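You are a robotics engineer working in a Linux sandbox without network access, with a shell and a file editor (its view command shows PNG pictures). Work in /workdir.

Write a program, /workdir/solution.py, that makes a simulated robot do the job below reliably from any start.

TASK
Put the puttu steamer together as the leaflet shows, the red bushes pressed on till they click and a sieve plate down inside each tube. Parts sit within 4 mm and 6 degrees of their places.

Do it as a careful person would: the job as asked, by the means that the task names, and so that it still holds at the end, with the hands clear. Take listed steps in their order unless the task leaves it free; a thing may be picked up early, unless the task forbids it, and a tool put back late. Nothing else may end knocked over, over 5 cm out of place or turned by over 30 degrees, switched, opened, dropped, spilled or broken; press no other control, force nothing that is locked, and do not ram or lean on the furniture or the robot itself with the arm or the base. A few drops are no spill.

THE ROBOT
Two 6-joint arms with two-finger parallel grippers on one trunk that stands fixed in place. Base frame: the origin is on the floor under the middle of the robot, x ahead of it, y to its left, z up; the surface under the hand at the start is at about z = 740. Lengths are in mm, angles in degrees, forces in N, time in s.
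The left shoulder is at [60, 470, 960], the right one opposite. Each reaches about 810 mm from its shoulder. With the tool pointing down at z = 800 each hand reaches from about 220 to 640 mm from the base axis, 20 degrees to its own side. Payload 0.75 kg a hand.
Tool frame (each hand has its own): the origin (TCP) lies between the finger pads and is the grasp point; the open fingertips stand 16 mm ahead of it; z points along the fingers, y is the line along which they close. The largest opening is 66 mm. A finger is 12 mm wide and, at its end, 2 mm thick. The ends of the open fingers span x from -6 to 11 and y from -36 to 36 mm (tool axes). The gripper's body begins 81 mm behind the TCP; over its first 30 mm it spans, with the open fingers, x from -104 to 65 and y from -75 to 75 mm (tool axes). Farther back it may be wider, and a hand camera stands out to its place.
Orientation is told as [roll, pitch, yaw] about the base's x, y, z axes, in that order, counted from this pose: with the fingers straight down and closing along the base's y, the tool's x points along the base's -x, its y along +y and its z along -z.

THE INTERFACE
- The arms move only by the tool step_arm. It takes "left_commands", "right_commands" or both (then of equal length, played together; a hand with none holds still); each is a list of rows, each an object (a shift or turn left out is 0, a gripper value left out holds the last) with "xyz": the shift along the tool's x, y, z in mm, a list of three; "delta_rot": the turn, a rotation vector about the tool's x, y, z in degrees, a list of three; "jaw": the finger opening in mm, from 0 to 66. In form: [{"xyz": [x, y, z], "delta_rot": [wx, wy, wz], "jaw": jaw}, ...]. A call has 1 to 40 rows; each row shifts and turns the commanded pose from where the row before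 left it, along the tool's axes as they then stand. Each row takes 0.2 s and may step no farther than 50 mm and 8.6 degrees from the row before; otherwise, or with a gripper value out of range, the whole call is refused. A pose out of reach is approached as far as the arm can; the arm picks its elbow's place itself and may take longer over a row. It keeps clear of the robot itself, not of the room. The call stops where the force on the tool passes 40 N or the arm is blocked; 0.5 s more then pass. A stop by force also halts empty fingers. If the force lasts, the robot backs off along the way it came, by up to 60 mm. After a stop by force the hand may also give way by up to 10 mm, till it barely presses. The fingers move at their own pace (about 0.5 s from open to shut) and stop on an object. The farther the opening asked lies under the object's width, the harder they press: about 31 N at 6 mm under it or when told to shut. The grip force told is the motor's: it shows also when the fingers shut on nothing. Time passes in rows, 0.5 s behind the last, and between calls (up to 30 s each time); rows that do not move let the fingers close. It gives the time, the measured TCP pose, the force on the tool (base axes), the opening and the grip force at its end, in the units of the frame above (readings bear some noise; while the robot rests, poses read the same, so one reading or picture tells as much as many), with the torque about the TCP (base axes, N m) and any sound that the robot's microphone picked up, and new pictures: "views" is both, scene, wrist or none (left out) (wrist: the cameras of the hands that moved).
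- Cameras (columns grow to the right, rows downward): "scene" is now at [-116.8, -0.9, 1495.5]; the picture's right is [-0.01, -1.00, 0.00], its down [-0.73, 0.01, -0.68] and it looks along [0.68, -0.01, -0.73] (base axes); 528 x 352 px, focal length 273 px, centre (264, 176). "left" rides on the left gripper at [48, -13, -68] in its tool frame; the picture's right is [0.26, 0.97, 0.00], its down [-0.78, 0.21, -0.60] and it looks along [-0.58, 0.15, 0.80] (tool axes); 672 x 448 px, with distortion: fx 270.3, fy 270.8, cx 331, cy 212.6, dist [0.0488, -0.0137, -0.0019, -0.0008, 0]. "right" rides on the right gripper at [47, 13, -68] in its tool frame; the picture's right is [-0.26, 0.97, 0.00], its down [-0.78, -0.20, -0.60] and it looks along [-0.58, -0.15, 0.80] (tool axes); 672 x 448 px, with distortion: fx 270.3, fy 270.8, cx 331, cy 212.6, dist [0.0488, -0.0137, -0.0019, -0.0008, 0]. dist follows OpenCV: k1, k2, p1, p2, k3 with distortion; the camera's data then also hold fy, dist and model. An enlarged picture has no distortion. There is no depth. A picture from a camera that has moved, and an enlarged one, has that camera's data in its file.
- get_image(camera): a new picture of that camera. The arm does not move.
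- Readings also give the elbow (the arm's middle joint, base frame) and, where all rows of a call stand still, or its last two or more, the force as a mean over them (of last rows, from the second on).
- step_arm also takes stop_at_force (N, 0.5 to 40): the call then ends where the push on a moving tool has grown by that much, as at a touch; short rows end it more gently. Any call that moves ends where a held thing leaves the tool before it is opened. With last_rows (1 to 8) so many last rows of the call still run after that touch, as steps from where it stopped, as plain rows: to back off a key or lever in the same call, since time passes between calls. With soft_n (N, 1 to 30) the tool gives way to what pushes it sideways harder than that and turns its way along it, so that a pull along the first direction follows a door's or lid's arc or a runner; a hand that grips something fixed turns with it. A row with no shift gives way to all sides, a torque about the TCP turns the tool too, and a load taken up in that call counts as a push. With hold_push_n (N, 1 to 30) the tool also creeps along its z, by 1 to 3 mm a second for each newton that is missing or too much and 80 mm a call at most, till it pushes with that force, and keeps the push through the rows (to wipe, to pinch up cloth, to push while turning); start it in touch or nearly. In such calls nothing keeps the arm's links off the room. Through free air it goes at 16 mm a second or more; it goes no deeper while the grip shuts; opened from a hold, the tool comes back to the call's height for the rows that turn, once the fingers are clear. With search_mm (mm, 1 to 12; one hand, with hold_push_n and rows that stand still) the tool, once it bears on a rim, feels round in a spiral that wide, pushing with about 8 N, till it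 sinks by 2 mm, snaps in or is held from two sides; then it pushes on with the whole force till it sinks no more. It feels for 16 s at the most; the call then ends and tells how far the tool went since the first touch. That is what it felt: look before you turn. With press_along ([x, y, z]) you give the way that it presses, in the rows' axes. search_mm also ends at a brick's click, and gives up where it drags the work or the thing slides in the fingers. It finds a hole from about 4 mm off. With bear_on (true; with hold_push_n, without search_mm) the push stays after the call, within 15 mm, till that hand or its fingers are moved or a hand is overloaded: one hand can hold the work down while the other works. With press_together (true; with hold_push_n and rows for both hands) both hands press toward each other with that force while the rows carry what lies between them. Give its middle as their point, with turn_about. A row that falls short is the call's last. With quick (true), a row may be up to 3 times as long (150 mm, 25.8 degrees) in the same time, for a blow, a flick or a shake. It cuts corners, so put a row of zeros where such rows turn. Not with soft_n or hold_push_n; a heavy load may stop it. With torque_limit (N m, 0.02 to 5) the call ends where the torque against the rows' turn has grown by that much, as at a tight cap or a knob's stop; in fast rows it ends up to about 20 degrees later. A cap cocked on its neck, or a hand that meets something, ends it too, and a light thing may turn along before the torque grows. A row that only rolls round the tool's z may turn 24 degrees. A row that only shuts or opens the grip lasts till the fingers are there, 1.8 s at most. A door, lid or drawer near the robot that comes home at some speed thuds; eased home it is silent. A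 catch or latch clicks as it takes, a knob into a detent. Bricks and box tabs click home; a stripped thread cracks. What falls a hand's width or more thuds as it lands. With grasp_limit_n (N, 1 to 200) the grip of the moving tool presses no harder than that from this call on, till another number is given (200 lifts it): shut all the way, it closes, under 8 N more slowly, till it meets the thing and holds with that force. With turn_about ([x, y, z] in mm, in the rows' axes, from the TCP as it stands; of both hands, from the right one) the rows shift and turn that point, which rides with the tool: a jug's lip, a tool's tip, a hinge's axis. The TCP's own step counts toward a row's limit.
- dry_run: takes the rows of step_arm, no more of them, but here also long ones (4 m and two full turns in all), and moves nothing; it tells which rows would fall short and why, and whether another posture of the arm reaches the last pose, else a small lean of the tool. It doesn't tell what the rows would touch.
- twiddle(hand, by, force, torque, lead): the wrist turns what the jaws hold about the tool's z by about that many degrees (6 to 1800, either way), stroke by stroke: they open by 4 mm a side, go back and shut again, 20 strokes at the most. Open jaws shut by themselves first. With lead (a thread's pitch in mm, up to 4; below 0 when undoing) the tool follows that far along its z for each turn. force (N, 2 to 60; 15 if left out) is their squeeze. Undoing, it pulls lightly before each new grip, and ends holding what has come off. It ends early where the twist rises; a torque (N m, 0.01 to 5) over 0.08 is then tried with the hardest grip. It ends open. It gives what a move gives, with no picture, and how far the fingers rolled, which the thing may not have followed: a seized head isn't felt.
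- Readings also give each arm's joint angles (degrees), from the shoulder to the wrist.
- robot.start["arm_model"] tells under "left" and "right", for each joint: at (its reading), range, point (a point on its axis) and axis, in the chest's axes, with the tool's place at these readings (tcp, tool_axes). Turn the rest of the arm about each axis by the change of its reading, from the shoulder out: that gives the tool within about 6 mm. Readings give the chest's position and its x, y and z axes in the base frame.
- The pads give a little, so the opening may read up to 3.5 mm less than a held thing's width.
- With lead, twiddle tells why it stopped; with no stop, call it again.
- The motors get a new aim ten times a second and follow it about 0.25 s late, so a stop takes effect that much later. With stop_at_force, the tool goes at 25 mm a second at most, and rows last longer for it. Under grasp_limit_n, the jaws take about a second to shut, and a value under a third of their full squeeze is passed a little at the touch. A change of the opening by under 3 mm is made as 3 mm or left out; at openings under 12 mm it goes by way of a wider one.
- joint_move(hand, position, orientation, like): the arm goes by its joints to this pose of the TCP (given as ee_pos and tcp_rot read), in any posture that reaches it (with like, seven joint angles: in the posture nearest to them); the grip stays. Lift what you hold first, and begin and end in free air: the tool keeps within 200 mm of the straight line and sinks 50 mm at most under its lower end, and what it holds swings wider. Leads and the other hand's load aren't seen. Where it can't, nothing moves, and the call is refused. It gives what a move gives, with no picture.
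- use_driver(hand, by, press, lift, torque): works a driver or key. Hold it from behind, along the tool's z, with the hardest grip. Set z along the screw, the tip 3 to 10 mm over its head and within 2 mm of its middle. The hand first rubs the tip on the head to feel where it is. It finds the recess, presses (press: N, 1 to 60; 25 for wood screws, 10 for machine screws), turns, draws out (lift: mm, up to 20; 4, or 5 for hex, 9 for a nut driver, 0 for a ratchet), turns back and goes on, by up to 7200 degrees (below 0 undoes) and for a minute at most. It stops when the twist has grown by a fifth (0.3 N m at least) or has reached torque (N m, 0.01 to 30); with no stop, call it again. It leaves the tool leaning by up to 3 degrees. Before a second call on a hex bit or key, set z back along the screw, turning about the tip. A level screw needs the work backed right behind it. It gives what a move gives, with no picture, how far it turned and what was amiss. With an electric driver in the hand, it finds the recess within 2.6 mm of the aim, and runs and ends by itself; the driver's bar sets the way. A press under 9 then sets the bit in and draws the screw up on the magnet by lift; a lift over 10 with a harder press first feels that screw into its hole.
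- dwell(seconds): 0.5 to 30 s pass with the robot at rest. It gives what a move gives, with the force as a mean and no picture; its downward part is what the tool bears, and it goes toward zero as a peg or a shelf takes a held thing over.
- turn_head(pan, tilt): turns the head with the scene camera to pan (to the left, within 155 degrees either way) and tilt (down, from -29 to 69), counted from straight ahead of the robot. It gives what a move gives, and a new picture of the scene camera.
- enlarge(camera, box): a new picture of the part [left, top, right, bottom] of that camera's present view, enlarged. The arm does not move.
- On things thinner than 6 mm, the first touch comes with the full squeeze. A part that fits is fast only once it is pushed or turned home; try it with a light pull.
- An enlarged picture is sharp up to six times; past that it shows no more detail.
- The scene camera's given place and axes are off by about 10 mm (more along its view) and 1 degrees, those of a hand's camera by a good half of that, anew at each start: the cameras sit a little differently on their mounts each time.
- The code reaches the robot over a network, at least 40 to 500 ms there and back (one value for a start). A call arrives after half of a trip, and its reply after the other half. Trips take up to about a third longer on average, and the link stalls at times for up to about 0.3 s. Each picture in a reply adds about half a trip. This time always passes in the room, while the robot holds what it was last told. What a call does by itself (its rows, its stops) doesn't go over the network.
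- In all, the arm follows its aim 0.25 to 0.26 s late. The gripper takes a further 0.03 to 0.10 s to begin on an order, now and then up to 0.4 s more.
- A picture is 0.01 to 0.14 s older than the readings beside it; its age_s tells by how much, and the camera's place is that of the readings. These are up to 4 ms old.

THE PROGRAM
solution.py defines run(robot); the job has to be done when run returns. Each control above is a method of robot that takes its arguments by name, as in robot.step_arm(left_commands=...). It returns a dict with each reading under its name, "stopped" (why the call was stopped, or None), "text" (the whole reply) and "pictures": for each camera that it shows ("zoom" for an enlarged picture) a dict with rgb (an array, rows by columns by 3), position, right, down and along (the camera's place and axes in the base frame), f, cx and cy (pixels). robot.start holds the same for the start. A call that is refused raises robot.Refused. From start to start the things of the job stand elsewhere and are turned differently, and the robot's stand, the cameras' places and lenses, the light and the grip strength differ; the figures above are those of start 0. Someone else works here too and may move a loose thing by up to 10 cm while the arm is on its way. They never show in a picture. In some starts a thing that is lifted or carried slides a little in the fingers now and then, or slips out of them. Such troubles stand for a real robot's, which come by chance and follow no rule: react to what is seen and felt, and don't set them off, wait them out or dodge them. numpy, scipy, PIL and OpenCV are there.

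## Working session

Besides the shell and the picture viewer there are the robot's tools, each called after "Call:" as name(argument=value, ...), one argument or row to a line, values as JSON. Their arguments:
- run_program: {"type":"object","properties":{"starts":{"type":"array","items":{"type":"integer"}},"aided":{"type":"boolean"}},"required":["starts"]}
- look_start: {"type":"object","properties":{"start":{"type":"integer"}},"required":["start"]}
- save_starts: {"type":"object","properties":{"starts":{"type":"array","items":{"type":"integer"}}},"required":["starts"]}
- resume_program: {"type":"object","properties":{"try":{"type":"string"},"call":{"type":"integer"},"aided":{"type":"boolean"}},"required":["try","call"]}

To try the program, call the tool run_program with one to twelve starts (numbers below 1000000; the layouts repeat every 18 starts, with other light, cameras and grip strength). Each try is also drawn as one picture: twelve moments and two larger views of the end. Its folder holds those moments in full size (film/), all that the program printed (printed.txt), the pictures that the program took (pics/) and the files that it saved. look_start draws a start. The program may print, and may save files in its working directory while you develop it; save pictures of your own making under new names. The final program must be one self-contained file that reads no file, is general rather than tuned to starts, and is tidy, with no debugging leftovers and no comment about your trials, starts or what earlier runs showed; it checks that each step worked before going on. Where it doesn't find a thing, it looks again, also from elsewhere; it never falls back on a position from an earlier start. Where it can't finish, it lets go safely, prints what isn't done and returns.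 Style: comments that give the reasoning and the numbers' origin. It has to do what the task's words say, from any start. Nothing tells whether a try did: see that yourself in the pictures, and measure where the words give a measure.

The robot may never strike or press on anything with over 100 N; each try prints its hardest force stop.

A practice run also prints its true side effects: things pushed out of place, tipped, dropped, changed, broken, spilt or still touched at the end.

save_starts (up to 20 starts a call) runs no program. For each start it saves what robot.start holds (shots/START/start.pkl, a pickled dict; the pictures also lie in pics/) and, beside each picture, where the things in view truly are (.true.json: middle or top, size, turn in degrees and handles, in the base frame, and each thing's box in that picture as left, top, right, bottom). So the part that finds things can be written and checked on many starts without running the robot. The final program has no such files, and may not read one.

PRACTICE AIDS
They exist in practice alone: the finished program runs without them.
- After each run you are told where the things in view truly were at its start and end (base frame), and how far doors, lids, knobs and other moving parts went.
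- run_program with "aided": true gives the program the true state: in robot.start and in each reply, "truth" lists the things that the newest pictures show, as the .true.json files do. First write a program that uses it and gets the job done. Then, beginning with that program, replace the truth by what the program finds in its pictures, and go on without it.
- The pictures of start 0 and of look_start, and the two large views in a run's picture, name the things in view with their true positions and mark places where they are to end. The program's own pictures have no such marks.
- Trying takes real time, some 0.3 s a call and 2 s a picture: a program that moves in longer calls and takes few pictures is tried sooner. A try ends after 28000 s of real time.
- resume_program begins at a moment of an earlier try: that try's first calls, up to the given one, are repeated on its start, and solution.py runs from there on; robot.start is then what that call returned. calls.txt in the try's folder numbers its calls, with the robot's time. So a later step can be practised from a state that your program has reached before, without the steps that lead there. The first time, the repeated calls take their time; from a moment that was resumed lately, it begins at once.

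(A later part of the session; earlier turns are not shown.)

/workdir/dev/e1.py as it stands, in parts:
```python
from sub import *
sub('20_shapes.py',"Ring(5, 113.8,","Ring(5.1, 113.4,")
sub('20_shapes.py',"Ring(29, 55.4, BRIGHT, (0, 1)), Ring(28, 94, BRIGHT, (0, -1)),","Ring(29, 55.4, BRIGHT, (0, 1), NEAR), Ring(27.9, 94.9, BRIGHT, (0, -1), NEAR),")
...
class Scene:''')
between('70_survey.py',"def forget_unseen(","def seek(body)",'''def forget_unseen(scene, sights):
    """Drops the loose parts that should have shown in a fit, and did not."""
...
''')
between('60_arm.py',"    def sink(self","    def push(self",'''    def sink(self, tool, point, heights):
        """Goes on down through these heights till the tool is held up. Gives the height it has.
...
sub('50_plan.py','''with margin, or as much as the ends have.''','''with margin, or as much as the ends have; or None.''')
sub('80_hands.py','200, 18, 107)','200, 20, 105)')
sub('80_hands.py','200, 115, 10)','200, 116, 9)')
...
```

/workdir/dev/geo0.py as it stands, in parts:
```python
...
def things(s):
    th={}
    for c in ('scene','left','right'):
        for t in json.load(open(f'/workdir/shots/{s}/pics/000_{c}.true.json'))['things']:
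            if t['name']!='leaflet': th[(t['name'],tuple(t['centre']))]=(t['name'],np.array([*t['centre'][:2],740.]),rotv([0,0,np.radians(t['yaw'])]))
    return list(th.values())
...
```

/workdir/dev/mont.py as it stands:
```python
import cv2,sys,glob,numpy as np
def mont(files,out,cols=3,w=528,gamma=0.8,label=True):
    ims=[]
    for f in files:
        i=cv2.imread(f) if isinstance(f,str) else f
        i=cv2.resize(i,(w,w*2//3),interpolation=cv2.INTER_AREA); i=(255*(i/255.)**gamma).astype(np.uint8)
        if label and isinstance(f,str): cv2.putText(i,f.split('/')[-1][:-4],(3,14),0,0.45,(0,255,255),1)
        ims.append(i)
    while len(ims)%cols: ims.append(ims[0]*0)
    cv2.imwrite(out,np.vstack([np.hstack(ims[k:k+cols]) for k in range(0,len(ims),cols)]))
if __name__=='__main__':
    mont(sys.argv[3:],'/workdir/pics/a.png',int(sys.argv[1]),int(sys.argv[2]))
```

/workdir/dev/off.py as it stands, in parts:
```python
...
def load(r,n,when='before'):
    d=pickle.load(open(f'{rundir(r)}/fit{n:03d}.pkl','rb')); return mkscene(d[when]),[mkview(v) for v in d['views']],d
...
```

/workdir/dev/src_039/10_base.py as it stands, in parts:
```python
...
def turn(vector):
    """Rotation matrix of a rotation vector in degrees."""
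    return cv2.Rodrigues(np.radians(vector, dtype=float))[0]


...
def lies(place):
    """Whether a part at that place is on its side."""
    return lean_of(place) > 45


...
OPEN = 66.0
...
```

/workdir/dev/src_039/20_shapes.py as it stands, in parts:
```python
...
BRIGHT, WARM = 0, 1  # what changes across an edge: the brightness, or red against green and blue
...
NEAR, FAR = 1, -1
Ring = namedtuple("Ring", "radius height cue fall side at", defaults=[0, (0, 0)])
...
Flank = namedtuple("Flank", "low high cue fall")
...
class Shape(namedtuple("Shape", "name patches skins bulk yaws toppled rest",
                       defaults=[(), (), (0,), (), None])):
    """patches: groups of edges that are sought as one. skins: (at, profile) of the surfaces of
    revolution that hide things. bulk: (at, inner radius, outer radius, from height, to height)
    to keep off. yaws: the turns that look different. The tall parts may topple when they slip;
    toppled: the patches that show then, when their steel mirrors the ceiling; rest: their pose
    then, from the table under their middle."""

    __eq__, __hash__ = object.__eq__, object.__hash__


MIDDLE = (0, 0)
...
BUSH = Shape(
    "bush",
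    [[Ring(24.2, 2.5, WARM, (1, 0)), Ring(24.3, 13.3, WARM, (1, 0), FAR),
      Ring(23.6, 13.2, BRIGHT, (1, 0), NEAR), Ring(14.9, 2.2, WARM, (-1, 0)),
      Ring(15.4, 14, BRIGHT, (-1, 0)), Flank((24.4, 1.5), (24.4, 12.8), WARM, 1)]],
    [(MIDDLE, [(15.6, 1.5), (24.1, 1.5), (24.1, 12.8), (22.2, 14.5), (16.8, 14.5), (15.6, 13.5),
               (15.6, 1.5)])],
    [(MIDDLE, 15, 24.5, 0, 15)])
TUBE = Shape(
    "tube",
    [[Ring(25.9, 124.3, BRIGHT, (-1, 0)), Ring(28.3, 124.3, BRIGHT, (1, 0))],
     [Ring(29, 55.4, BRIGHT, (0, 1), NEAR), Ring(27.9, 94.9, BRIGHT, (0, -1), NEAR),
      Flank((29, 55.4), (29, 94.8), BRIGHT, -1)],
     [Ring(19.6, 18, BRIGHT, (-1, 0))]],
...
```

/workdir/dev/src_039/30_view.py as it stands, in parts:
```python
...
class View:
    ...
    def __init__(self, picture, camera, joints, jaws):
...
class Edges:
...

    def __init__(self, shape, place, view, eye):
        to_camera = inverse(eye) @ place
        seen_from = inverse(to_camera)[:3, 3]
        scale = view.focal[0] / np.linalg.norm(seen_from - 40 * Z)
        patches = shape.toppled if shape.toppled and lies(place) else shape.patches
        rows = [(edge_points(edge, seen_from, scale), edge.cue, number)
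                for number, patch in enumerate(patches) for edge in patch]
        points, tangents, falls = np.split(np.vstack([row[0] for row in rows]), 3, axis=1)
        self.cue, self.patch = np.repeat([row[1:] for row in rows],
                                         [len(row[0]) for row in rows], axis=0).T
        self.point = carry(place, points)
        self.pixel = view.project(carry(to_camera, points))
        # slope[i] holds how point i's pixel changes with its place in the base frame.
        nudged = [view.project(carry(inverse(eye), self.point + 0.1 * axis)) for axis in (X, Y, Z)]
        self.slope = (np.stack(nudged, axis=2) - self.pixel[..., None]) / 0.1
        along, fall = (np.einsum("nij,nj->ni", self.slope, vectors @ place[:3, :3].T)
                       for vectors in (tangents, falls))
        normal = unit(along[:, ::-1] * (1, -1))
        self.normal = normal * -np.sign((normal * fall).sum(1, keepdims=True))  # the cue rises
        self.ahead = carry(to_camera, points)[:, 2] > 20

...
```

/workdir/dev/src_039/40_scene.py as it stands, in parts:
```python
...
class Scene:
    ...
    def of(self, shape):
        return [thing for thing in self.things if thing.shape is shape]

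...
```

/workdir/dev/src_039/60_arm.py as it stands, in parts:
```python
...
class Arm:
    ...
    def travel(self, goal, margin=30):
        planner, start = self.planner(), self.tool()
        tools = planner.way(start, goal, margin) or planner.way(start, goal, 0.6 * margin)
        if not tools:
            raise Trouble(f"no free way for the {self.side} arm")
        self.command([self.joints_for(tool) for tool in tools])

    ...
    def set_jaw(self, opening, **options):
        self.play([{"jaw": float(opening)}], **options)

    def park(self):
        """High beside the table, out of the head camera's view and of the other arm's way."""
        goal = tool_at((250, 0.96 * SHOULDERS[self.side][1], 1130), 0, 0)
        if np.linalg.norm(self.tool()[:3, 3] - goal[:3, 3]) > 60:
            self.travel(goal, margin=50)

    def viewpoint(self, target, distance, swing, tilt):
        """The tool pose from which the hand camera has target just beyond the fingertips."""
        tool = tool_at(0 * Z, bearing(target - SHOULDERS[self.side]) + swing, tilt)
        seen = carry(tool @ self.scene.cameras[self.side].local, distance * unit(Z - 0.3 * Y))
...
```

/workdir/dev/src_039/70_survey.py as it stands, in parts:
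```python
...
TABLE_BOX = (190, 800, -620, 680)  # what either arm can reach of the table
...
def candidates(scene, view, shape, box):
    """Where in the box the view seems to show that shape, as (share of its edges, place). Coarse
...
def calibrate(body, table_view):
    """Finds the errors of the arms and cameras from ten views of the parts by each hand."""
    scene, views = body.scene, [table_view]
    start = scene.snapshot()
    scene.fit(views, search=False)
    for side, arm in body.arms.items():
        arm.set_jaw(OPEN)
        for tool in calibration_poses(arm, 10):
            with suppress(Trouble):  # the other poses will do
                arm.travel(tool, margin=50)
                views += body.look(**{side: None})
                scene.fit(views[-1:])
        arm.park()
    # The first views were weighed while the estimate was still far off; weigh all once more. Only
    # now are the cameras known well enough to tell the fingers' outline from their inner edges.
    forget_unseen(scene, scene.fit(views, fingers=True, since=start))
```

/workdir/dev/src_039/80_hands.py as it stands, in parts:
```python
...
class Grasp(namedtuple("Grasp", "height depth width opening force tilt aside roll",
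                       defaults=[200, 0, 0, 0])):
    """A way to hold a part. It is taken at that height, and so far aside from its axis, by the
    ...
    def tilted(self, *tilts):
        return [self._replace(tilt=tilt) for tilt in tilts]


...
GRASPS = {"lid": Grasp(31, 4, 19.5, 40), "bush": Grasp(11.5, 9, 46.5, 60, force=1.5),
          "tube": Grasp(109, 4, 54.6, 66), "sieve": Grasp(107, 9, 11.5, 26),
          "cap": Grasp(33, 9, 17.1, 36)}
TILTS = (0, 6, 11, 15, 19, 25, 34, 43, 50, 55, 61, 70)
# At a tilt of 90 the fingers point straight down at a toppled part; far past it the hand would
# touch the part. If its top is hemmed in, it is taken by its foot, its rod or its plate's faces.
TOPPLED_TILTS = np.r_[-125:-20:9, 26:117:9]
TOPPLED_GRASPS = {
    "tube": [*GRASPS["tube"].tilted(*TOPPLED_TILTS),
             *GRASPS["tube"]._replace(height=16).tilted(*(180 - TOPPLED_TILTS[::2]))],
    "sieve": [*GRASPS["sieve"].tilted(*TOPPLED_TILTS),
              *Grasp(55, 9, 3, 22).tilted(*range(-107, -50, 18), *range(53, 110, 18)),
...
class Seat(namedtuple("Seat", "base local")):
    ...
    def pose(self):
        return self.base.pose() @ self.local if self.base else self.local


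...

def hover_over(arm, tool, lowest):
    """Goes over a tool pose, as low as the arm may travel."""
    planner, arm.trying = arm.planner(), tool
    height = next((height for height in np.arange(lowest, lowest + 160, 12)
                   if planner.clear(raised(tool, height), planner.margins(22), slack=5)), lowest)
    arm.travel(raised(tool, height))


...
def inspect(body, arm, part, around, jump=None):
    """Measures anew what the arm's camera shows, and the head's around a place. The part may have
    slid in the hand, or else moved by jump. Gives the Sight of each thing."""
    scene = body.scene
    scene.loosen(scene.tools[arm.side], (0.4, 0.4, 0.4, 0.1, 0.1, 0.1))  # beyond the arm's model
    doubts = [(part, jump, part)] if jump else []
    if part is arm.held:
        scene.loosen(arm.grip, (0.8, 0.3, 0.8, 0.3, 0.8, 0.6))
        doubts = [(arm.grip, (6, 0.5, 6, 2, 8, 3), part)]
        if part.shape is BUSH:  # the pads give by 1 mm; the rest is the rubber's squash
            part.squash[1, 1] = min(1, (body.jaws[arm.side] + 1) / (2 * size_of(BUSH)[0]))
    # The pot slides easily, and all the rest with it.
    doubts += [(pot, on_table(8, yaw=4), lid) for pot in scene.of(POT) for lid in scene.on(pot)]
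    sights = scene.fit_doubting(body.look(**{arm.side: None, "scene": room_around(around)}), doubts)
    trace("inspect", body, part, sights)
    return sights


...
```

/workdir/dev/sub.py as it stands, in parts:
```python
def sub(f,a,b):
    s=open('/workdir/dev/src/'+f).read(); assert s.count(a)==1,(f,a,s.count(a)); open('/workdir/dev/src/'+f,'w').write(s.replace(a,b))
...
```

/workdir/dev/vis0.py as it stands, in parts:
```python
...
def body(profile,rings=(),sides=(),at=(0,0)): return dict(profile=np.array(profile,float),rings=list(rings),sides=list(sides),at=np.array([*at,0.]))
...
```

View /workdir/runs/041_start213/film.png

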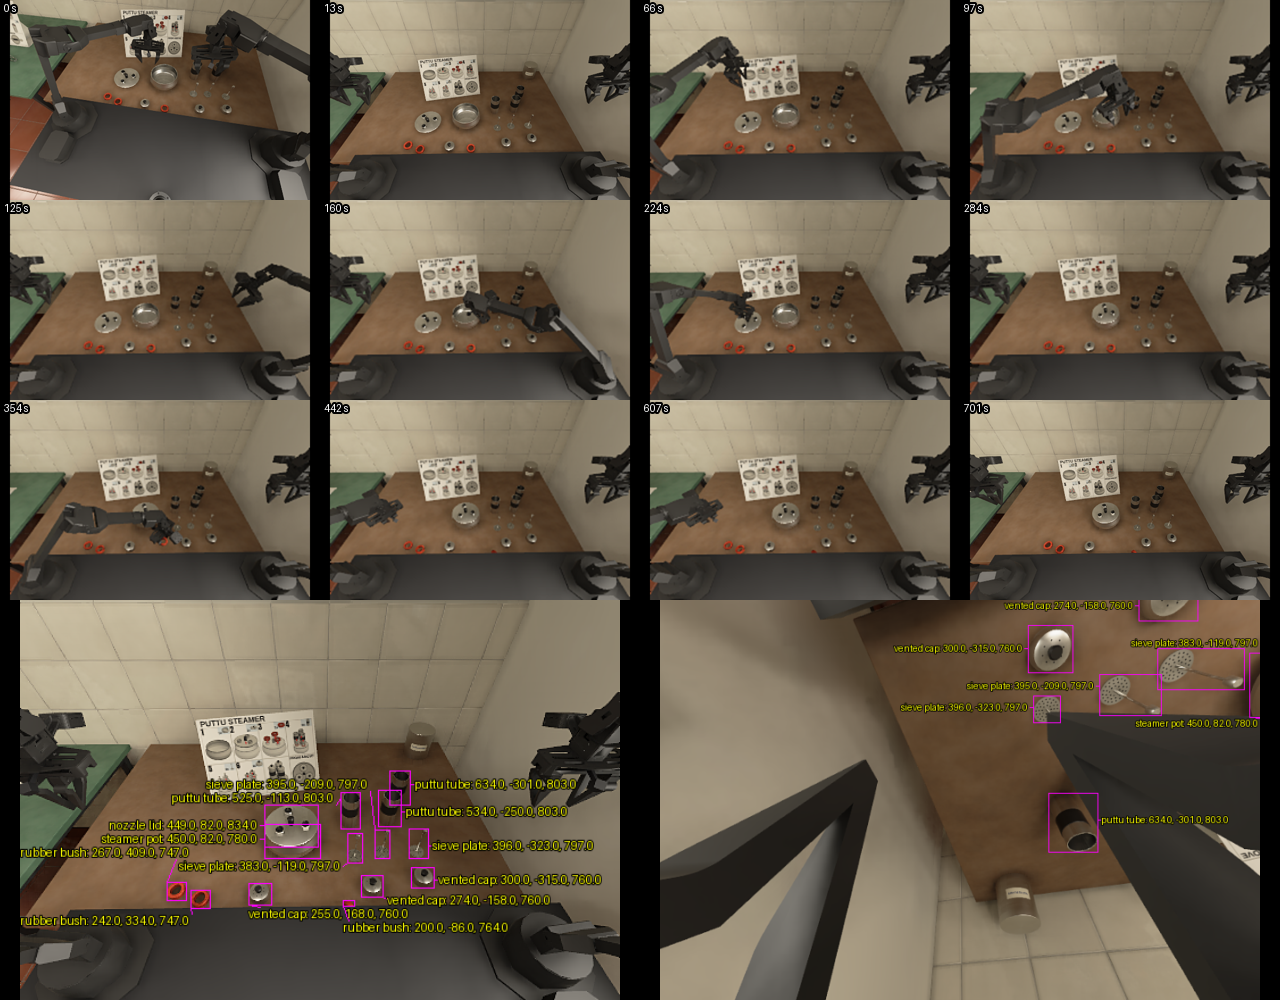

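```bash
cd /workdir; ls runs/041_start213/pics/*.png | xargs -n1 basename | tr '\n' ' '; echo; sed -n '175,260p' runs/041_start213/calls.txt | tr '\n' ';'
```

```text
000_left.png 000_right.png 000_scene.png 001_scene.png 009_scene.png 011_zoom.png 012_zoom.png 013_zoom.png 014_zoom.png 015_zoom.png 016_zoom.png 017_zoom.png 018_zoom.png 024_left.png 029_left.png 034_left.png 039_left.png 044_left.png 049_left.png 054_left.png 059_left.png 064_left.png 069_left.png 077_right.png 081_right.png 086_right.png 091_right.png 096_right.png 101_right.png 105_right.png 111_right.png 116_right.png 121_right.png 128_left.png 129_zoom.png 143_left.png 163_left.png 164_zoom.png 168_left.png 169_zoom.png 196_left.png 197_zoom.png 204_left.png 205_zoom.png 216_zoom.png 217_zoom.png 218_zoom.png 219_zoom.png 220_zoom.png 221_zoom.png 222_zoom.png 223_zoom.png 228_left.png 229_zoom.png 243_left.png 258_left.png 259_zoom.png 266_zoom.png 267_zoom.png 268_zoom.png 269_zoom.png 270_zoom.png 271_zoom.png 272_zoom.png 273_zoom.png 276_zoom.png 280_left.png 284_left.png 289_left.png 293_left.png 297_left.png 303_right.png 307_right.png 311_right.png 317_left.png 321_left.png 325_left.png 331_right.png 335_right.png 339_right.png 344_left.png 349_left.png 353_left.png 357_left.png 363_right.png 367_right.png 371_right.png 374_zoom.png 375_zoom.png 376_zoom.png 377_zoom.png 378_zoom.png 379_zoom.png 380_zoom.png 381_zoom.png 383_zoom.png 388_left.png 392_left.png 396_left.png 400_left.png 405_left.png 410_right.png 414_right.png 418_right.png 424_left.png 428_left.png 432_left.png 437_right.png 442_right.png 446_right.png 451_left.png 455_left.png 459_left.png 464_left.png 469_right.png 473_right.png 477_right.png 
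175 292.4 s enlarge;176 293.8 s dwell;177 296.0 s dwell;178 296.9 s step_arm;179 297.8 s step_arm;180 298.8 s step_arm;181 299.7 s step_arm;182 300.7 s step_arm;183 301.6 s step_arm;184 308.0 s step_arm;185 308.2 s enlarge;186 308.5 s enlarge;187 308.9 s enlarge;188 309.4 s enlarge;189 309.7 s enlarge;190 310.0 s enlarge;191 310.4 s enlarge;192 310.7 s enlarge;193 318.3 s step_arm;194 325.4 s step_arm;195 326.6 s dwell;196 326.8 s get_image;197 327.2 s enlarge;198 328.5 s dwell;199 329.8 s step_arm;200 330.7 s step_arm;201 331.6 s step_arm;202 332.6 s step_arm;203 333.5 s step_arm;204 334.5 s step_arm;205 335.4 s step_arm;206 336.3 s step_arm;207 337.3 s step_arm;208 338.3 s step_arm;209 339.5 s dwell;210 339.8 s get_image;211 341.1 s dwell;212 342.1 s step_arm;213 343.1 s step_arm;214 344.0 s step_arm;215 345.0 s step_arm;216 345.9 s step_arm;217 347.6 s step_arm;218 348.6 s step_arm;219 349.5 s step_arm;220 350.7 s step_arm;221 351.6 s step_arm;222 352.6 s step_arm;223 353.8 s dwell;224 354.0 s get_image;225 354.4 s enlarge;226 355.7 s dwell;227 360.2 s step_arm;228 361.9 s dwell;229 363.0 s step_arm;230 364.0 s joint_move;231 369.3 s step_arm;232 369.6 s enlarge;233 370.1 s enlarge;234 370.4 s enlarge;235 370.7 s enlarge;236 371.0 s enlarge;237 371.3 s enlarge;238 371.6 s enlarge;239 372.1 s enlarge;240 374.2 s dwell;241 374.4 s enlarge;242 375.8 s dwell;243 380.3 s step_arm;244 381.5 s dwell;245 381.7 s get_image;246 383.1 s dwell;247 392.4 s step_arm;248 393.6 s dwell;249 393.8 s get_image;250 395.2 s dwell;251 398.1 s step_arm;252 399.3 s dwell;253 399.5 s get_image;254 400.8 s dwell;255 403.7 s step_arm;256 404.9 s dwell;257 405.1 s get_image;258 406.5 s dwell;259 411.2 s step_arm;260 412.4 s dwell;
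```

```bash
cd /workdir && P=runs/041_start213/pics; python3 dev/mont.py 3 520 $P/228_left.png $P/258_left.png $P/259_zoom.png $P/297_left.png $P/303_right.png $P/307_right.png $P/331_right.png $P/405_left.png $P/410_right.png; cat dev/rec.py dev/stress.py dev/topple.py dev/off.py
```

```text
# ---- dev recorder
import pickle as _pk, time as _time
np.set_printoptions(precision=2,suppress=True,linewidth=200)
_LOG=[]; _R=None
class _Proxy:
    def __init__(s,r): s.r=r; s.start=r.start; s.Refused=r.Refused; s.t0=_time.process_time(); s.limit=1300; s.n=0; s.truth=[]; s.t=0; s.tag=''; s.f=open('replies.txt','w')
    def __getattr__(s,name):
        def f(**k):
            if _time.process_time()-s.t0>s.limit: raise RuntimeError('dev cpu limit')
            s.n+=1; r=getattr(s.r,name)(**k); s.t=r.get('time_s',s.t)
            if r.get('truth'): s.truth=r['truth']; _LOG.append(('truth',s.n,r['truth']))
            import re
            for l in r['text'].split('\n'):
                if name not in('enlarge','get_image') and l and not re.match(r"(time_s|left_|right_|chest|head pan|left joints|right joints)",l): debug('>>',l[:300])
            if 'left_ee_pos' in r: s.last=r; s.f.write(f"{s.n} {name} t={s.t} "+' '.join(f"{h[0]}:{r[h+'_ee_pos']} F{r[h+'_wrist_force']} w{r[h+'_gripper_width']} g{r[h+'_grip_force']}" for h in SIDES)+'\n'); s.f.flush()
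            return r
        return f
_init=View.__init__
def _vinit(s,picture,*a):
    _init(s,picture,*a); s.n=_R.n if _R else 0
    s.png=cv2.imencode('.png',picture['rgb'],[cv2.IMWRITE_PNG_COMPRESSION,1])[1].tobytes(); s.meta={k:v for k,v in picture.items() if k!='rgb'}
View.__init__=_vinit
def _dump_view(v): return dict(png=v.png,meta=v.meta,camera=v.camera,joints=v.joints,jaws=v.jaws,n=v.n)
def _dump_scene(s):
    ix={id(f):i for i,f in enumerate(s.frames)}
    return dict(frames=[(ix.get(id(f.parent)),f.local,f.shape.name if isinstance(f,Thing) else None,f in s.things) for f in s.frames],cov=s.covariance.astype(np.float64).copy())
_NF=[0]; _IN=[0]
def _wrap(fn):
    def f(s,views,*a,**k):
        before=_dump_scene(s); _IN[0]+=1; out=fn(s,views,*a,**k); _IN[0]-=1
        if _R and not _IN[0]:
            _NF[0]+=1; _pk.dump(dict(before=before,after=_dump_scene(s),views=[_dump_view(v) for v in views],n=_R.n,truth=_R.truth),open(f'fit{_NF[0]:03d}.pkl','wb'))
        return out
    return f
Scene.fit=_wrap(Scene.fit); Scene.fit_doubting=_wrap(Scene.fit_doubting)
_TN={'steamer pot':'pot','nozzle lid':'lid','rubber bush':'bush','puttu tube':'tube','sieve plate':'sieve','vented cap':'cap','leaflet':'leaflet'}
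_DF=open('debug.txt','w'); _TF=open('track.txt','w')
def debug(*a): print(f'[{_R.n}]',*a,file=_DF,flush=True)
def trace(kind,*a):
    if kind=='track':
        arm,tool,point,before,wanted,posture=a; due=carry(tool,point); e=carry(arm.tool(),point)-due; ac=unit(np.cross(Z,due-SHOULDERS[arm.side])); rad=np.cross(ac,Z); e=np.array([e@rad,e@ac,e[2]])
        _LOG.append(('track',_R.n,arm.side,tool,point,e,before,wanted,read_joints(arm.side,arm.aim),arm.body.joints[arm.side],arm.droop,_R.tag))
        print(f"[{_R.n}]    z={due[2]:.1f} e",np.round(e,1),'droop',arm.droop,'F',_R.last[arm.side+'_wrist_force'][2],'w',arm.body.jaws[arm.side],file=_TF,flush=True)
    if kind=='inspect':
        body,part,counts=a; pot=body.scene.of(POT)[0]
        def rel(t):
            e,x=_err(body,t); g=_err(body,pot)[0]
            if g is not None: _G[0]=g
            return '' if e is None else f"err{np.round(e-_G[0],1)} true tilt {x.get('tilt')} foot {x.get('foot_top_z')}"
        debug(f'fit{_NF[0]}',part.shape.name,rel(part),f"lean {lean_of(part.pose(body.joints)):.1f} z {part.pose(body.joints)[2,3]:.1f}",'|',' '.join(f"{'*'*(f is part)}{f.shape.name}:{c[1]/c[0]:.2f}/{c[0]:.0f}" for f,c in counts.items() if c[0] and (f is part or c[1]/c[0]<0.5)))
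_G=[0]
_cmd0=Arm.command
def _cmd(arm,postures):
    P=np.array([arm.body.joints[arm.side],*postures]); st=np.abs(np.diff(P,axis=0)).max(); mp=P[:,4].min()
    if st>22 or mp<12: debug('WRIST step',round(st),'min pitch',round(mp))
    try: _cmd0(arm,postures)
    finally:
        if arm.body.postures[arm.side][5]<0: debug('FLIPPED',arm.body.postures[arm.side])
Arm.command=_cmd
def _err(body,t):
    P=t.pose(body.joints); c=carry(P,size_of(t.shape)[1]/2*Z); T=[x for x in _R.truth if _TN.get(x['name'])==t.shape.name]
    if not T: return None,None
    x=min(T,key=lambda x:np.linalg.norm(c-x['centre'])); return c-x['centre'],x
def report(body):
    for a in body.arms.values(): a.park()
    _R.get_image(camera='scene')
    debug('missing',[s.name for s in body.scene.missing()],'errs',' '.join(f"{t.shape.name}{np.round(_err(body,t)[0],1)}" for t in body.scene.things if t.shape is not LEAFLET and _err(body,t)[0] is not None))
    for h in SIDES: debug(h,'tool',body.scene.tools[h].local[:3,3]-LINKS[5],'cam',body.scene.cameras[h].local[:3,3])
_run=run
def run(robot):
    global _R
    _R=_Proxy(robot); t=_time.process_time()
    try: _run(_R)
    except Exception as e:
        import traceback; debug(traceback.format_exc()); print('EXC',repr(e))
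    finally: _pk.dump(_LOG,open('log.pkl','wb')); print("cpu",round(_time.process_time()-t),"calls",_R.n,"MB",__import__("resource").getrusage(0).ru_maxrss//1024)
_MODE=[0]
def wrench(arm,tool,point,r):
    s=arm.side; _LOG.append(('wrench',_R.n,s,None if arm.aim is None else read_joints(s,arm.aim),arm.body.joints[s],r[s+'_wrist_force'],r[s+'_torque']))
    debug('press e',np.round(carry(arm.tool(),point)-carry(tool,point),1),'rot',np.round(turn_vector(arm.tool()[:3,:3]@tool[:3,:3].T),1),'F',r[s+'_wrist_force'],'T',r[s+'_torque'],'w',arm.body.jaws[s],[k for k in r if not k.startswith(('left','right','chest','head','time'))] if _MODE[0]==2 else '')


try:
    import ctypes as _ct, glob as _gl, os as _os
    cv2.setNumThreads(1)
        _lib=_ct.CDLL(_l)
        for _n in ('scipy_openblas_set_num_threads64_','scipy_openblas_set_num_threads','openblas_set_num_threads'):
            if hasattr(_lib,_n): getattr(_lib,_n)(1)
except Exception as e: print('threads',e)


# ---- forced slips
_rng=np.random.default_rng(); _S={'at':None,'count':{}}
_leave0=leave
def leave(body,arm,seat,aside=(0,0)):
    name=arm.held.shape.name; c=_S['count']; _S['at']=None
    if c.get(name,0)<{'lid':1,'bush':2,'tube':3,'sieve':1,'cap':2}[name] and _rng.random()<(0.6 if seat.base else 0.25):
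        c[name]=c.get(name,0)+1; e=ENTRIES[name] if seat.base else 0
        _S['at']=seat.pose()[2,3]+e+_rng.uniform(12,40); _S['seat']=seat.pose()
    try: _leave0(body,arm,seat,aside)
    finally: _S['at']=None
_track0=Arm.track
def _track(arm,tool,point,gain=0.6):
    if arm.held and _S['at'] and arm.held.pose(arm.body.joints)[2,3]<_S['at']:
        _S['at']=None; debug('FORCED SLIP',arm.held.shape.name,(inverse(_S['seat'])@arm.held.pose(arm.body.joints))[:3,3])
        arm.body.call(arm.body.robot.step_arm,**{arm.side+'_commands':[{'jaw':min(66,arm.body.jaws[arm.side]+5)}]})
        arm.set_jaw(0)
    return _track0(arm,tool,point,gain)
Arm.track=_track
_seek0=seek
def seek(body):
    r=_seek0(body); debug('truth',[(_TN.get(x['name']),np.round(x['centre']).tolist(),x.get('tilt')) for x in _R.truth if (x.get('tilt') or 0)>1]); return r

_rise0=Arm.rise
def _rise(arm,height):
    if arm.held and height==44:
        name='up '+arm.held.shape.name; c=_S['count']
        if c.get(name,0)<(2 if 'tube' in name or 'sieve' in name else 1) and _rng.random()<0.4:
            c[name]=c.get(name,0)+1; h=_rng.uniform(15,36); _rise0(arm,h); debug('FORCED SLIP at rise',name,round(h))
            arm.body.call(arm.body.robot.step_arm,**{arm.side+'_commands':[{'jaw':min(66,arm.body.jaws[arm.side]+5)}]}); arm.set_jaw(0); height-=h
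    _rise0(arm,height)
Arm.rise=_rise


# ---- forced slips on the way
_rng=np.random.default_rng(); _S={'on':False,'count':{}}; _NT=int(_rng.choice([0,2]))
_leave0=leave
def leave(body,arm,seat,aside=(0,0)):
    name=arm.held.shape.name; c=_S['count']
    if name in('tube','sieve') and not lies(arm.held.pose(body.joints)) and c.get(name,0)<(2 if name=='sieve' else _NT) and not c.get('lay'+name) and seat.base:
        c[name]=c.get(name,0)+1; _S['on']=True
    try: _leave0(body,arm,seat,aside)
    finally: _S['on']=False
_play0=Arm.play
def _play(arm,rows,**k):
    if _S['on'] and arm.held and len(rows)>4:
        _S['on']=False; n=int(_rng.uniform(0.25,0.6)*len(rows)); rows=rows[:n+3]; rows[n]={**rows[n],'jaw':min(66,arm.body.jaws[arm.side]+8)}; debug('FORCED SLIP on the way',arm.held.shape.name,n)
    return _play0(arm,rows,**k)
Arm.play=_play
_seek0=seek
def seek(body):
    r=_seek0(body); T=[(_TN.get(x['name']),np.round(x['centre']).tolist(),x.get('tilt')) for x in _R.truth if (x.get('tilt') or 0)>1]; debug('truth',T)
    for n,_,t in T:
        if t>45: _S['count']['lay'+n]=1
    return r

STEPS=STEPS[:4]; PATIENCE=8
_ru0=routes_upright
def routes_upright(body,parts):
    R=_ru0(body,parts); n=parts[0].shape.name
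    if not _S['count'].get('alt'+n):
        _S['count']['alt'+n]=1
        for h in ([16] if n=='tube' else _rng.permutation([1,55])):
            Q=[r for r in R if r[3].height==h and r[0]<35]
            if Q: return Q
    return R
"""offline tools: load recorded fits, draw overlays"""
import glob,pickle,sys,os
exec(''.join(open(f).read() for f in sorted(glob.glob('/workdir/dev/src/*.py'))))
def debug(*a): print(*a)
def trace(*a): pass
np.set_printoptions(precision=2,suppress=True,linewidth=200)
SH={s.name:s for s in(POT,LID,BUSH,TUBE,SIEVE,CAP,LEAFLET)}
TN={'steamer pot':'pot','nozzle lid':'lid','rubber bush':'bush','puttu tube':'tube','sieve plate':'sieve','vented cap':'cap','leaflet':'leaflet'}
def mkview(d):
    rgb=cv2.imdecode(np.frombuffer(d['png'],np.uint8),1); v=View({**d['meta'],'rgb':rgb},d['camera'],d['joints'],d['jaws']); v.rgb=rgb; v.n=d['n']; return v
def mkscene(d):
    s=Scene(np.eye(4),{h:np.eye(4) for h in SIDES})
    for p,l,name,live in d['frames'][len(s.frames):]:
        t=Thing(s,SH[name],l,np.zeros(6))
        if not live: s.things.remove(t)
    for f,(p,l,name,live) in zip(s.frames,d['frames']): f.parent=None if p is None else s.frames[p]; f.local=l
    s.covariance=d['cov'].copy(); return s
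def rundir(r): return r if '/' in str(r) else glob.glob(f'/workdir/runs/*{r}')[-1]
def load(r,n,when='before'):
    d=pickle.load(open(f'{rundir(r)}/fit{n:03d}.pkl','rb')); return mkscene(d[when]),[mkview(v) for v in d['views']],d
def nfits(r): return len(glob.glob(rundir(r)+'/fit*.pkl'))
def overlay(s,v,k=1,fingers=False,crop=None):
    img=cv2.resize((255*(v.rgb[:,:,::-1]/255.)**0.75).astype(np.uint8),None,fx=k,fy=k,interpolation=cv2.INTER_CUBIC)
    for _,f,e,_ in s.sights([v],fingers) if s else ():
        o,w=v.nearest_edges(e,2)
        for p,a,b in zip(e.pixel,o,w): cv2.circle(img,tuple(np.round(((p+0.5)*k-0.5)*16).astype(int).tolist()),12,(0,255,0) if b>.4 and abs(a)<1 else (255,0,255),-1,cv2.LINE_AA,4)
    return img if crop is None else img[int(crop[1]*k):int(crop[3]*k),int(crop[0]*k):int(crop[2]*k)]
def sheet(ims,cols=3,w=None,out='/workdir/pics/a.png'):
    w=w or ims[0].shape[1]; h=int(w*ims[0].shape[0]/ims[0].shape[1]); ims=[cv2.resize(i,(w,h),interpolation=cv2.INTER_AREA) for i in ims]
    while len(ims)%cols: ims.append(ims[0]*0)
    cv2.imwrite(out,np.vstack([np.hstack(ims[k:k+cols]) for k in range(0,len(ims),cols)]))
def truth0(r):
    T={}
    for e in pickle.load(open(rundir(r)+'/log.pkl','rb')):
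        if e[0]=='truth':
            for t in e[2]: T.setdefault((TN.get(t['name']),tuple(t['centre'])),t)
    return T
def cs(c): return ' '.join(f"{getattr(getattr(f,'shape',0),'name','tip')}:{c[1]/c[0]:.2f}/{c[0]:.0f}" for f,c in c.items() if c[0])
def mkbody(r,n,when='after'):
    s,vs,d=load(r,n,when); b=object.__new__(Body); b.scene=s; b.joints=dict(vs[0].joints); b.jaws=dict(vs[0].jaws); b.arms={h:Arm(b,h) for h in SIDES}
    for t in s.things:
        for a in b.arms.values():
            if t.parent is a.grip: a.held=t
    s.known_table=cv2.convexHull(np.float32([t.pose()[:2,3] for t in load(r,24)[0].things if t.shape is not LEAFLET and t.parent is None]))
    return b
```

View /workdir/pics/a.png

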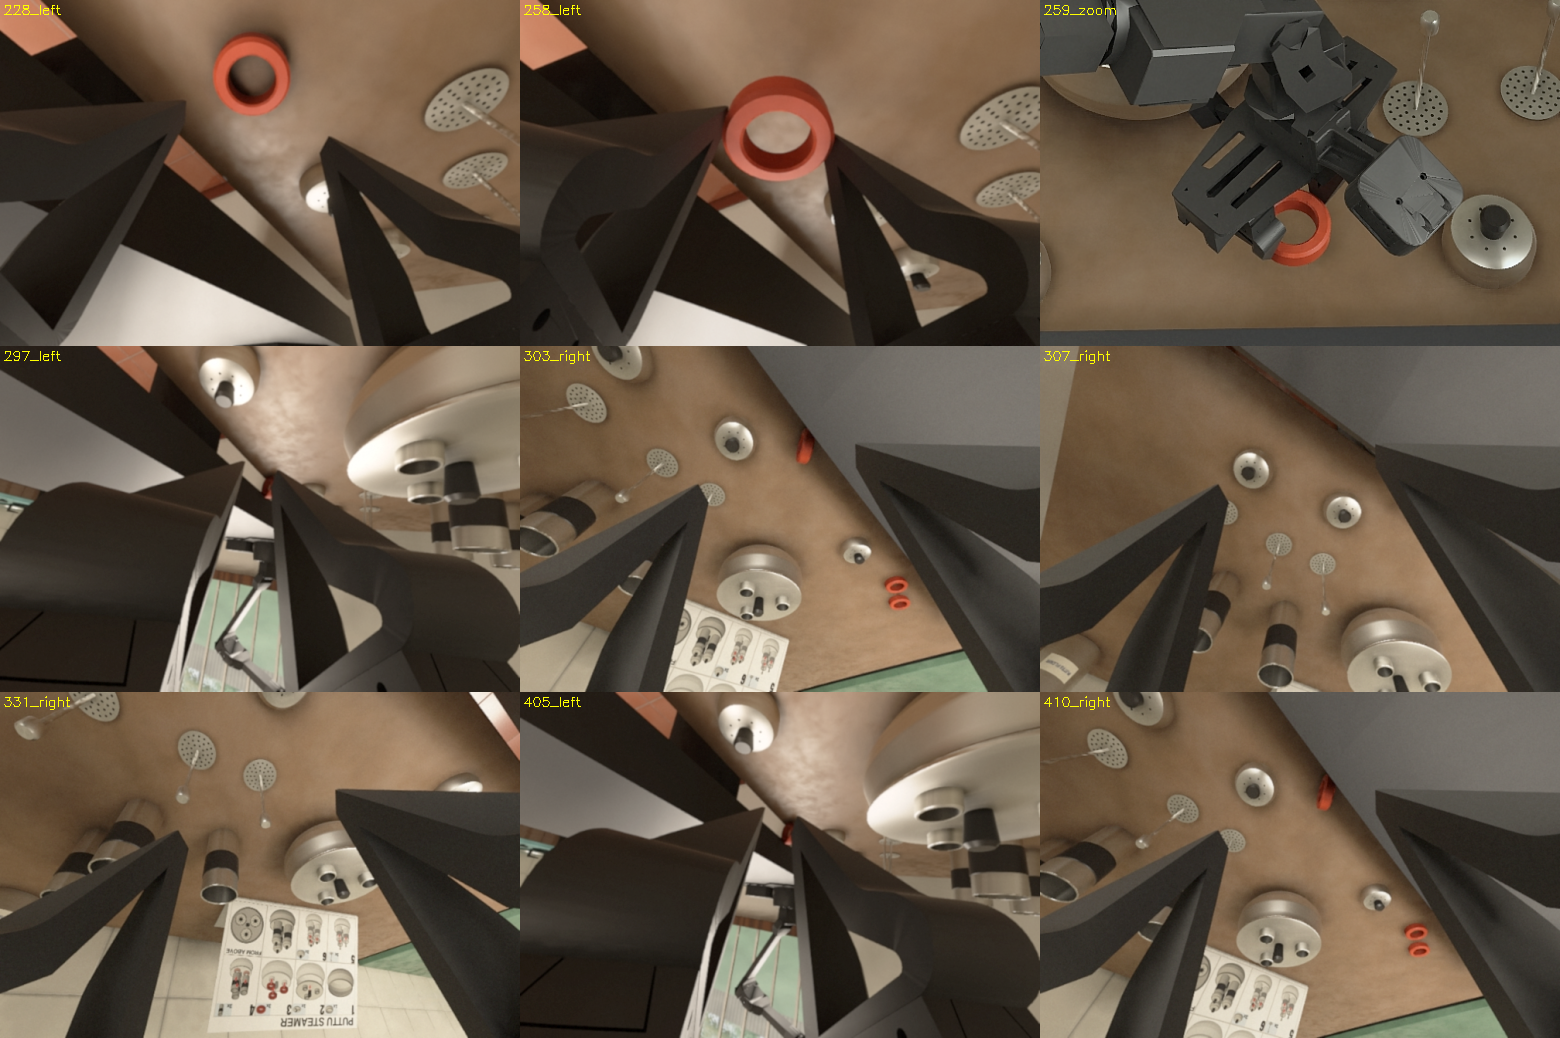

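```bash
cd /workdir && cp solution.py dev/solution_040.py && for d in runs/0[23]*; do [ -f $d/debug.txt ] || continue; grep -q FORCED $d/debug.txt && continue; grep -n -E "TROUBLE.*(left the tool|slipped)" $d/debug.txt | while IFS=: read n rest; do echo "$d: $(head -$n $d/debug.txt | grep route | tail -1 | cut -c1-70) || $(echo $rest | cut -c1-70) || $(tail -n +$n $d/debug.txt | grep -E 'detect|at seat' | head -1 | cut -c1-70)"; done; done; ls -d runs/0[3]* | wc -l
```

```text
runs/024_start3: [866] route sieve [ 315. -259.] 8.2 right 0 [270. -90. 740.] || [906] TROUBLE the right arm stopped: stopped in row 1 (right hand): th || [922] detect scene sieve 1.0 [272. -92.]
runs/030_start7: [182] route lid [342. 249.] 0.6 left 0 [366.  31. 812.] || [228] TROUBLE the left arm stopped: stopped in row 1 (left hand): the  || 
runs/031_start7: [959] route sieve [ 648. -167.] 4.0 right 34 [322.  42. 844.] || [988] TROUBLE the sieve slipped out of the fingers || [1005] detect scene sieve 1.0 [ 646. -170.]
runs/039_start102: [270] route bush [338. 205.]  8.5 left 11.5 19 [433. -24. 823.] || [297] TROUBLE the left arm stopped: stopped in row 1 (left hand): the  || [314] detect scene bush 0.99 [340. 202.] False
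runs/039_start112: [987] route cap [ 314. -121.]  1.5 right 33 25 [387.  31. 940.] || [1018] TROUBLE the right arm stopped: stopped in row 1 (right hand): t || [1035] detect scene cap 0.99 [ 320. -120.] False
56
```

```bash
cd /workdir && python3 - <<'E'
import glob,re,sys
sys.path.insert(0,'dev')
from mont import mont
out=[]
for r in ('040_start201','040_start207','041_start214'):
    f=sorted(glob.glob(f'runs/{r}/pics/*.png'),key=lambda p:int(p.split('/')[-1].split('_')[0]))
    num=lambda p:int(p.split('/')[-1].split('_')[0])
    # bursts of 8 zooms = table views
    k=14
    while k<len(f)-8:
        if all('zoom' in p for p in f[k:k+8]) and num(f[k+7])-num(f[k])==7:
            print(r,f[k]); out+= [f[k-2],f[k-1]]
            import cv2,numpy as np
            t=[cv2.imread(p) for p in f[k:k+8]]
            w=np.vstack([np.hstack(t[:4]),np.hstack(t[4:])]); out.append(w[:,500:1556]); k+=8
        else: k+=1
mont(out,'pics/a.png',3,480)
E
```

```text
040_start201 runs/040_start201/pics/259_zoom.png
040_start207 runs/040_start207/pics/221_zoom.png
040_start207 runs/040_start207/pics/1206_zoom.png
041_start214 runs/041_start214/pics/1417_zoom.png
```

View /workdir/pics/a.png

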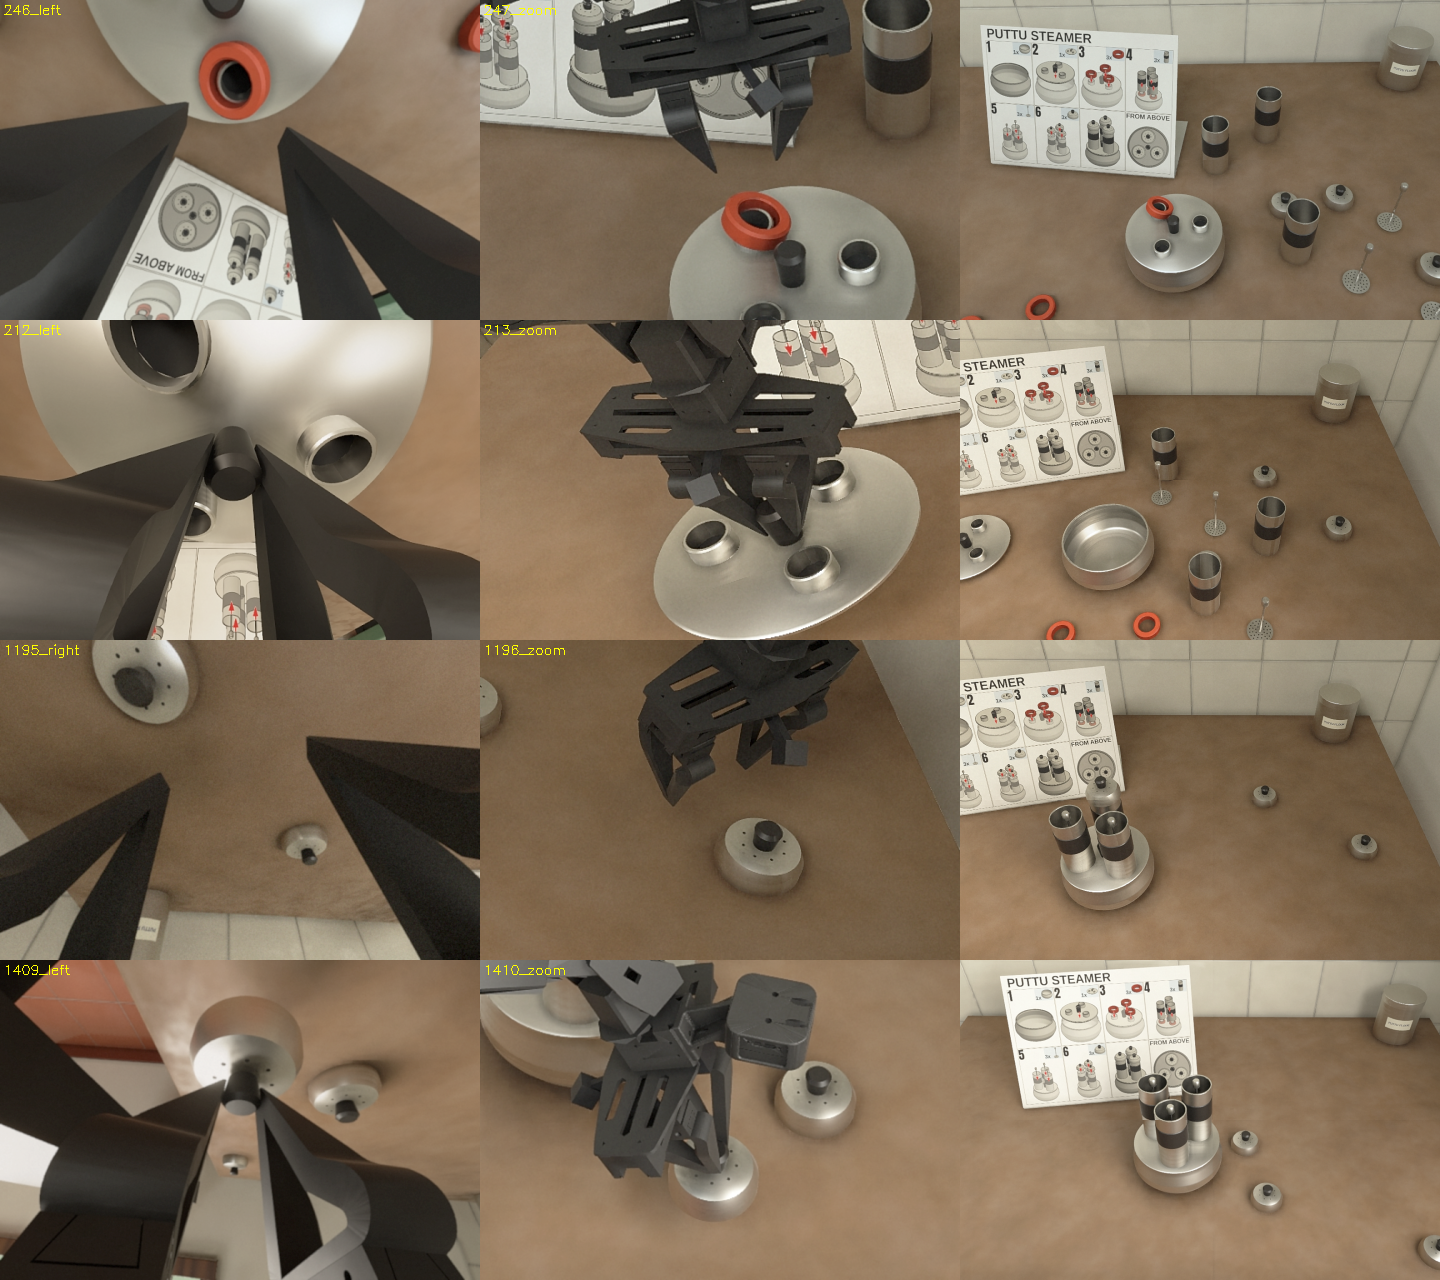

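```bash
cd /workdir/dev && cat sub.py && python3 - <<'E'
from sub import *
sub('20_shapes.py','''    [(MIDDLE, 15, 24.5, 0, 15)])
TUBE''','''    [(MIDDLE, 15, 24.5, 0, 15)],
    toppled=[[Ring(24.2, 2.5, WARM, (1, -1), NEAR), Ring(24.3, 13.3, WARM, (1, 1), FAR),
              Ring(14.9, 2.2, WARM, (-1, 0)), Flank((24.4, 1.5), (24.4, 12.8), WARM, 1)]],
    rest=pose((-7.5, 0, 24.4), turn(90 * Y)))
TUBE''')
sub('20_shapes.py','''    to keep off. yaws: the turns that look different. The tall parts may topple when they slip;
    toppled: the patches that show then, when their steel mirrors the ceiling; rest: their pose
    then, from the table under their middle."""''','''    to keep off. yaws: the turns that look different. Some parts may land on their side when they
    slip; toppled: the patches that show then, as the light meets them otherwise; rest: their pose
    then, from the table under their middle."""''')
sub('30_view.py','''    def __init__(self, shape, place, view, eye):
        to_camera''','''    def __init__(self, shape, place, view, eye):
        if shape is BUSH and (eye[:3, 3] - place[:3, 3]) @ place[:3, 2] < 7.5:
            place = place @ pose(15 * Z, turn(180 * Y))  # on its edge it may show its other face
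        to_camera''')
sub('80_hands.py','''# At a tilt of 90 the fingers point straight down at a toppled part; far past it the hand would
# touch the part. If its top is hemmed in, it is taken by its foot, its rod or its plate's faces.
TOPPLED_TILTS = np.r_[-125:-20:9, 26:117:9]
TOPPLED_GRASPS = {
''','''# At a tilt of 90 the fingers point straight down at a toppled part; far past it the hand would
# touch the part. If the usual grip is hemmed in, it is taken by its faces, its foot or its rod.
TOPPLED_TILTS = np.r_[-125:-20:9, 26:117:9]
TOPPLED_GRASPS = {
    "bush": [*GRASPS["bush"].tilted(*TOPPLED_TILTS),
             *(Grasp(7.5, 9, 13.5, 32, force=8, tilt=90, aside=20, roll=roll) for roll in (-90, 90))],
''')
sub('80_hands.py','''        if part.shape is BUSH:  # the pads give by 1 mm; the rest is the rubber's squash
''','''        if part.shape is BUSH and not arm.grasp.roll:  # the pads give 1 mm, the ring the rest
''')
sub('80_hands.py','''    arm.set_jaw(OPEN)
    hover_over(arm, tool, lowest)
''','''    hover_over(arm, tool, lowest)
''')
sub('70_survey.py','''        arm.set_jaw(OPEN)
''','')
sub('60_arm.py','''            self.travel(goal, margin=50)

''','''            self.travel(goal, margin=50)
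        if not self.held and self.body.jaws[self.side] < OPEN - 2:
            self.set_jaw(OPEN)  # the fingers then hide least from the hand's camera

''')
E
cat > t5.py <<'E'
from off import *
# how well does a flat bush pass for one on its edge?
for r in ['039_start102','039_start105','039_start109','039_start111']:
    s,vs,d=load(r,22,'after')
    v=[v for v in vs if v.camera=='scene'][0]
    B=[b.pose()[:2,3].round() for b in s.of(BUSH)]
    for b in s.of(BUSH): s.things.remove(b)
    s.known_table=1
    import time;t=time.time(); C=candidates(s,v,BUSH,TABLE_BOX); 
    print(r,B,round(time.time()-t))
    for l in (False,True):
        print('  ',l,[(round(float(a),2),*p[:2,3].round().tolist()) for a,p in sorted(C,key=lambda c:-c[0]) if lies(p)==l][:7])
E
python3 t5.py
```

```text
def sub(f,a,b):
    s=open('/workdir/dev/src/'+f).read(); assert s.count(a)==1,(f,a,s.count(a)); open('/workdir/dev/src/'+f,'w').write(s.replace(a,b))
def between(f,a,b,new):
    s=open('/workdir/dev/src/'+f).read(); i=s.index(a); j=s.index(b,i) if b else len(s); open('/workdir/dev/src/'+f,'w').write(s[:i]+new+s[j:])
039_start102 [array([338., 205.]), array([296., 374.]), array([240., 107.])] 26
   False [(0.99, 294.0, 374.0), (0.99, 338.0, 204.0), (0.99, 338.0, 204.0), (0.92, 242.0, 108.0), (0.91, 242.0, 106.0), (0.38, 490.0, 714.0)]
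   True [(0.97, 280.0, 360.0), (0.97, 291.0, 370.0), (0.97, 279.0, 358.0), (0.97, 279.0, 359.0), (0.97, 280.0, 359.0), (0.97, 291.0, 370.0), (0.97, 280.0, 360.0)]
039_start105 [array([268., 405.]), array([242., 329.]), array([243.,  43.])] 27
   False [(1.0, 268.0, 404.0), (0.99, 242.0, 330.0), (0.99, 242.0, 330.0), (0.94, 242.0, 42.0), (0.94, 242.0, 42.0), (0.39, 710.0, -342.0), (0.38, 774.0, 276.0)]
   True [(0.95, 253.0, 390.0), (0.95, 264.0, 401.0), (0.95, 254.0, 390.0), (0.95, 265.0, 401.0), (0.95, 253.0, 388.0), (0.95, 262.0, 399.0), (0.94, 252.0, 388.0)]
039_start109 [array([276., 169.]), array([325., 317.]), array([279., 429.])] 26
   False [(1.0, 276.0, 170.0), (1.0, 278.0, 430.0), (0.99, 324.0, 316.0), (0.93, 280.0, 432.0), (0.85, 282.0, 430.0), (0.79, 282.0, 432.0), (0.67, 330.0, 318.0)]
   True [(0.99, 276.0, 424.0), (0.99, 265.0, 414.0), (0.99, 265.0, 415.0), (0.99, 276.0, 423.0), (0.99, 274.0, 425.0), (0.99, 265.0, 414.0), (0.99, 265.0, 414.0)]
039_start111 [array([264., 295.]), array([263., 222.])] 26
   False [(0.65, 264.0, 296.0), (0.64, 262.0, 222.0)]
   True [(0.82, 777.0, 73.0), (0.82, 777.0, 71.0), (0.82, 777.0, 71.0), (0.78, 245.0, 292.0), (0.76, 246.0, 292.0), (0.74, 242.0, 307.0), (0.74, 775.0, 71.0)]
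```

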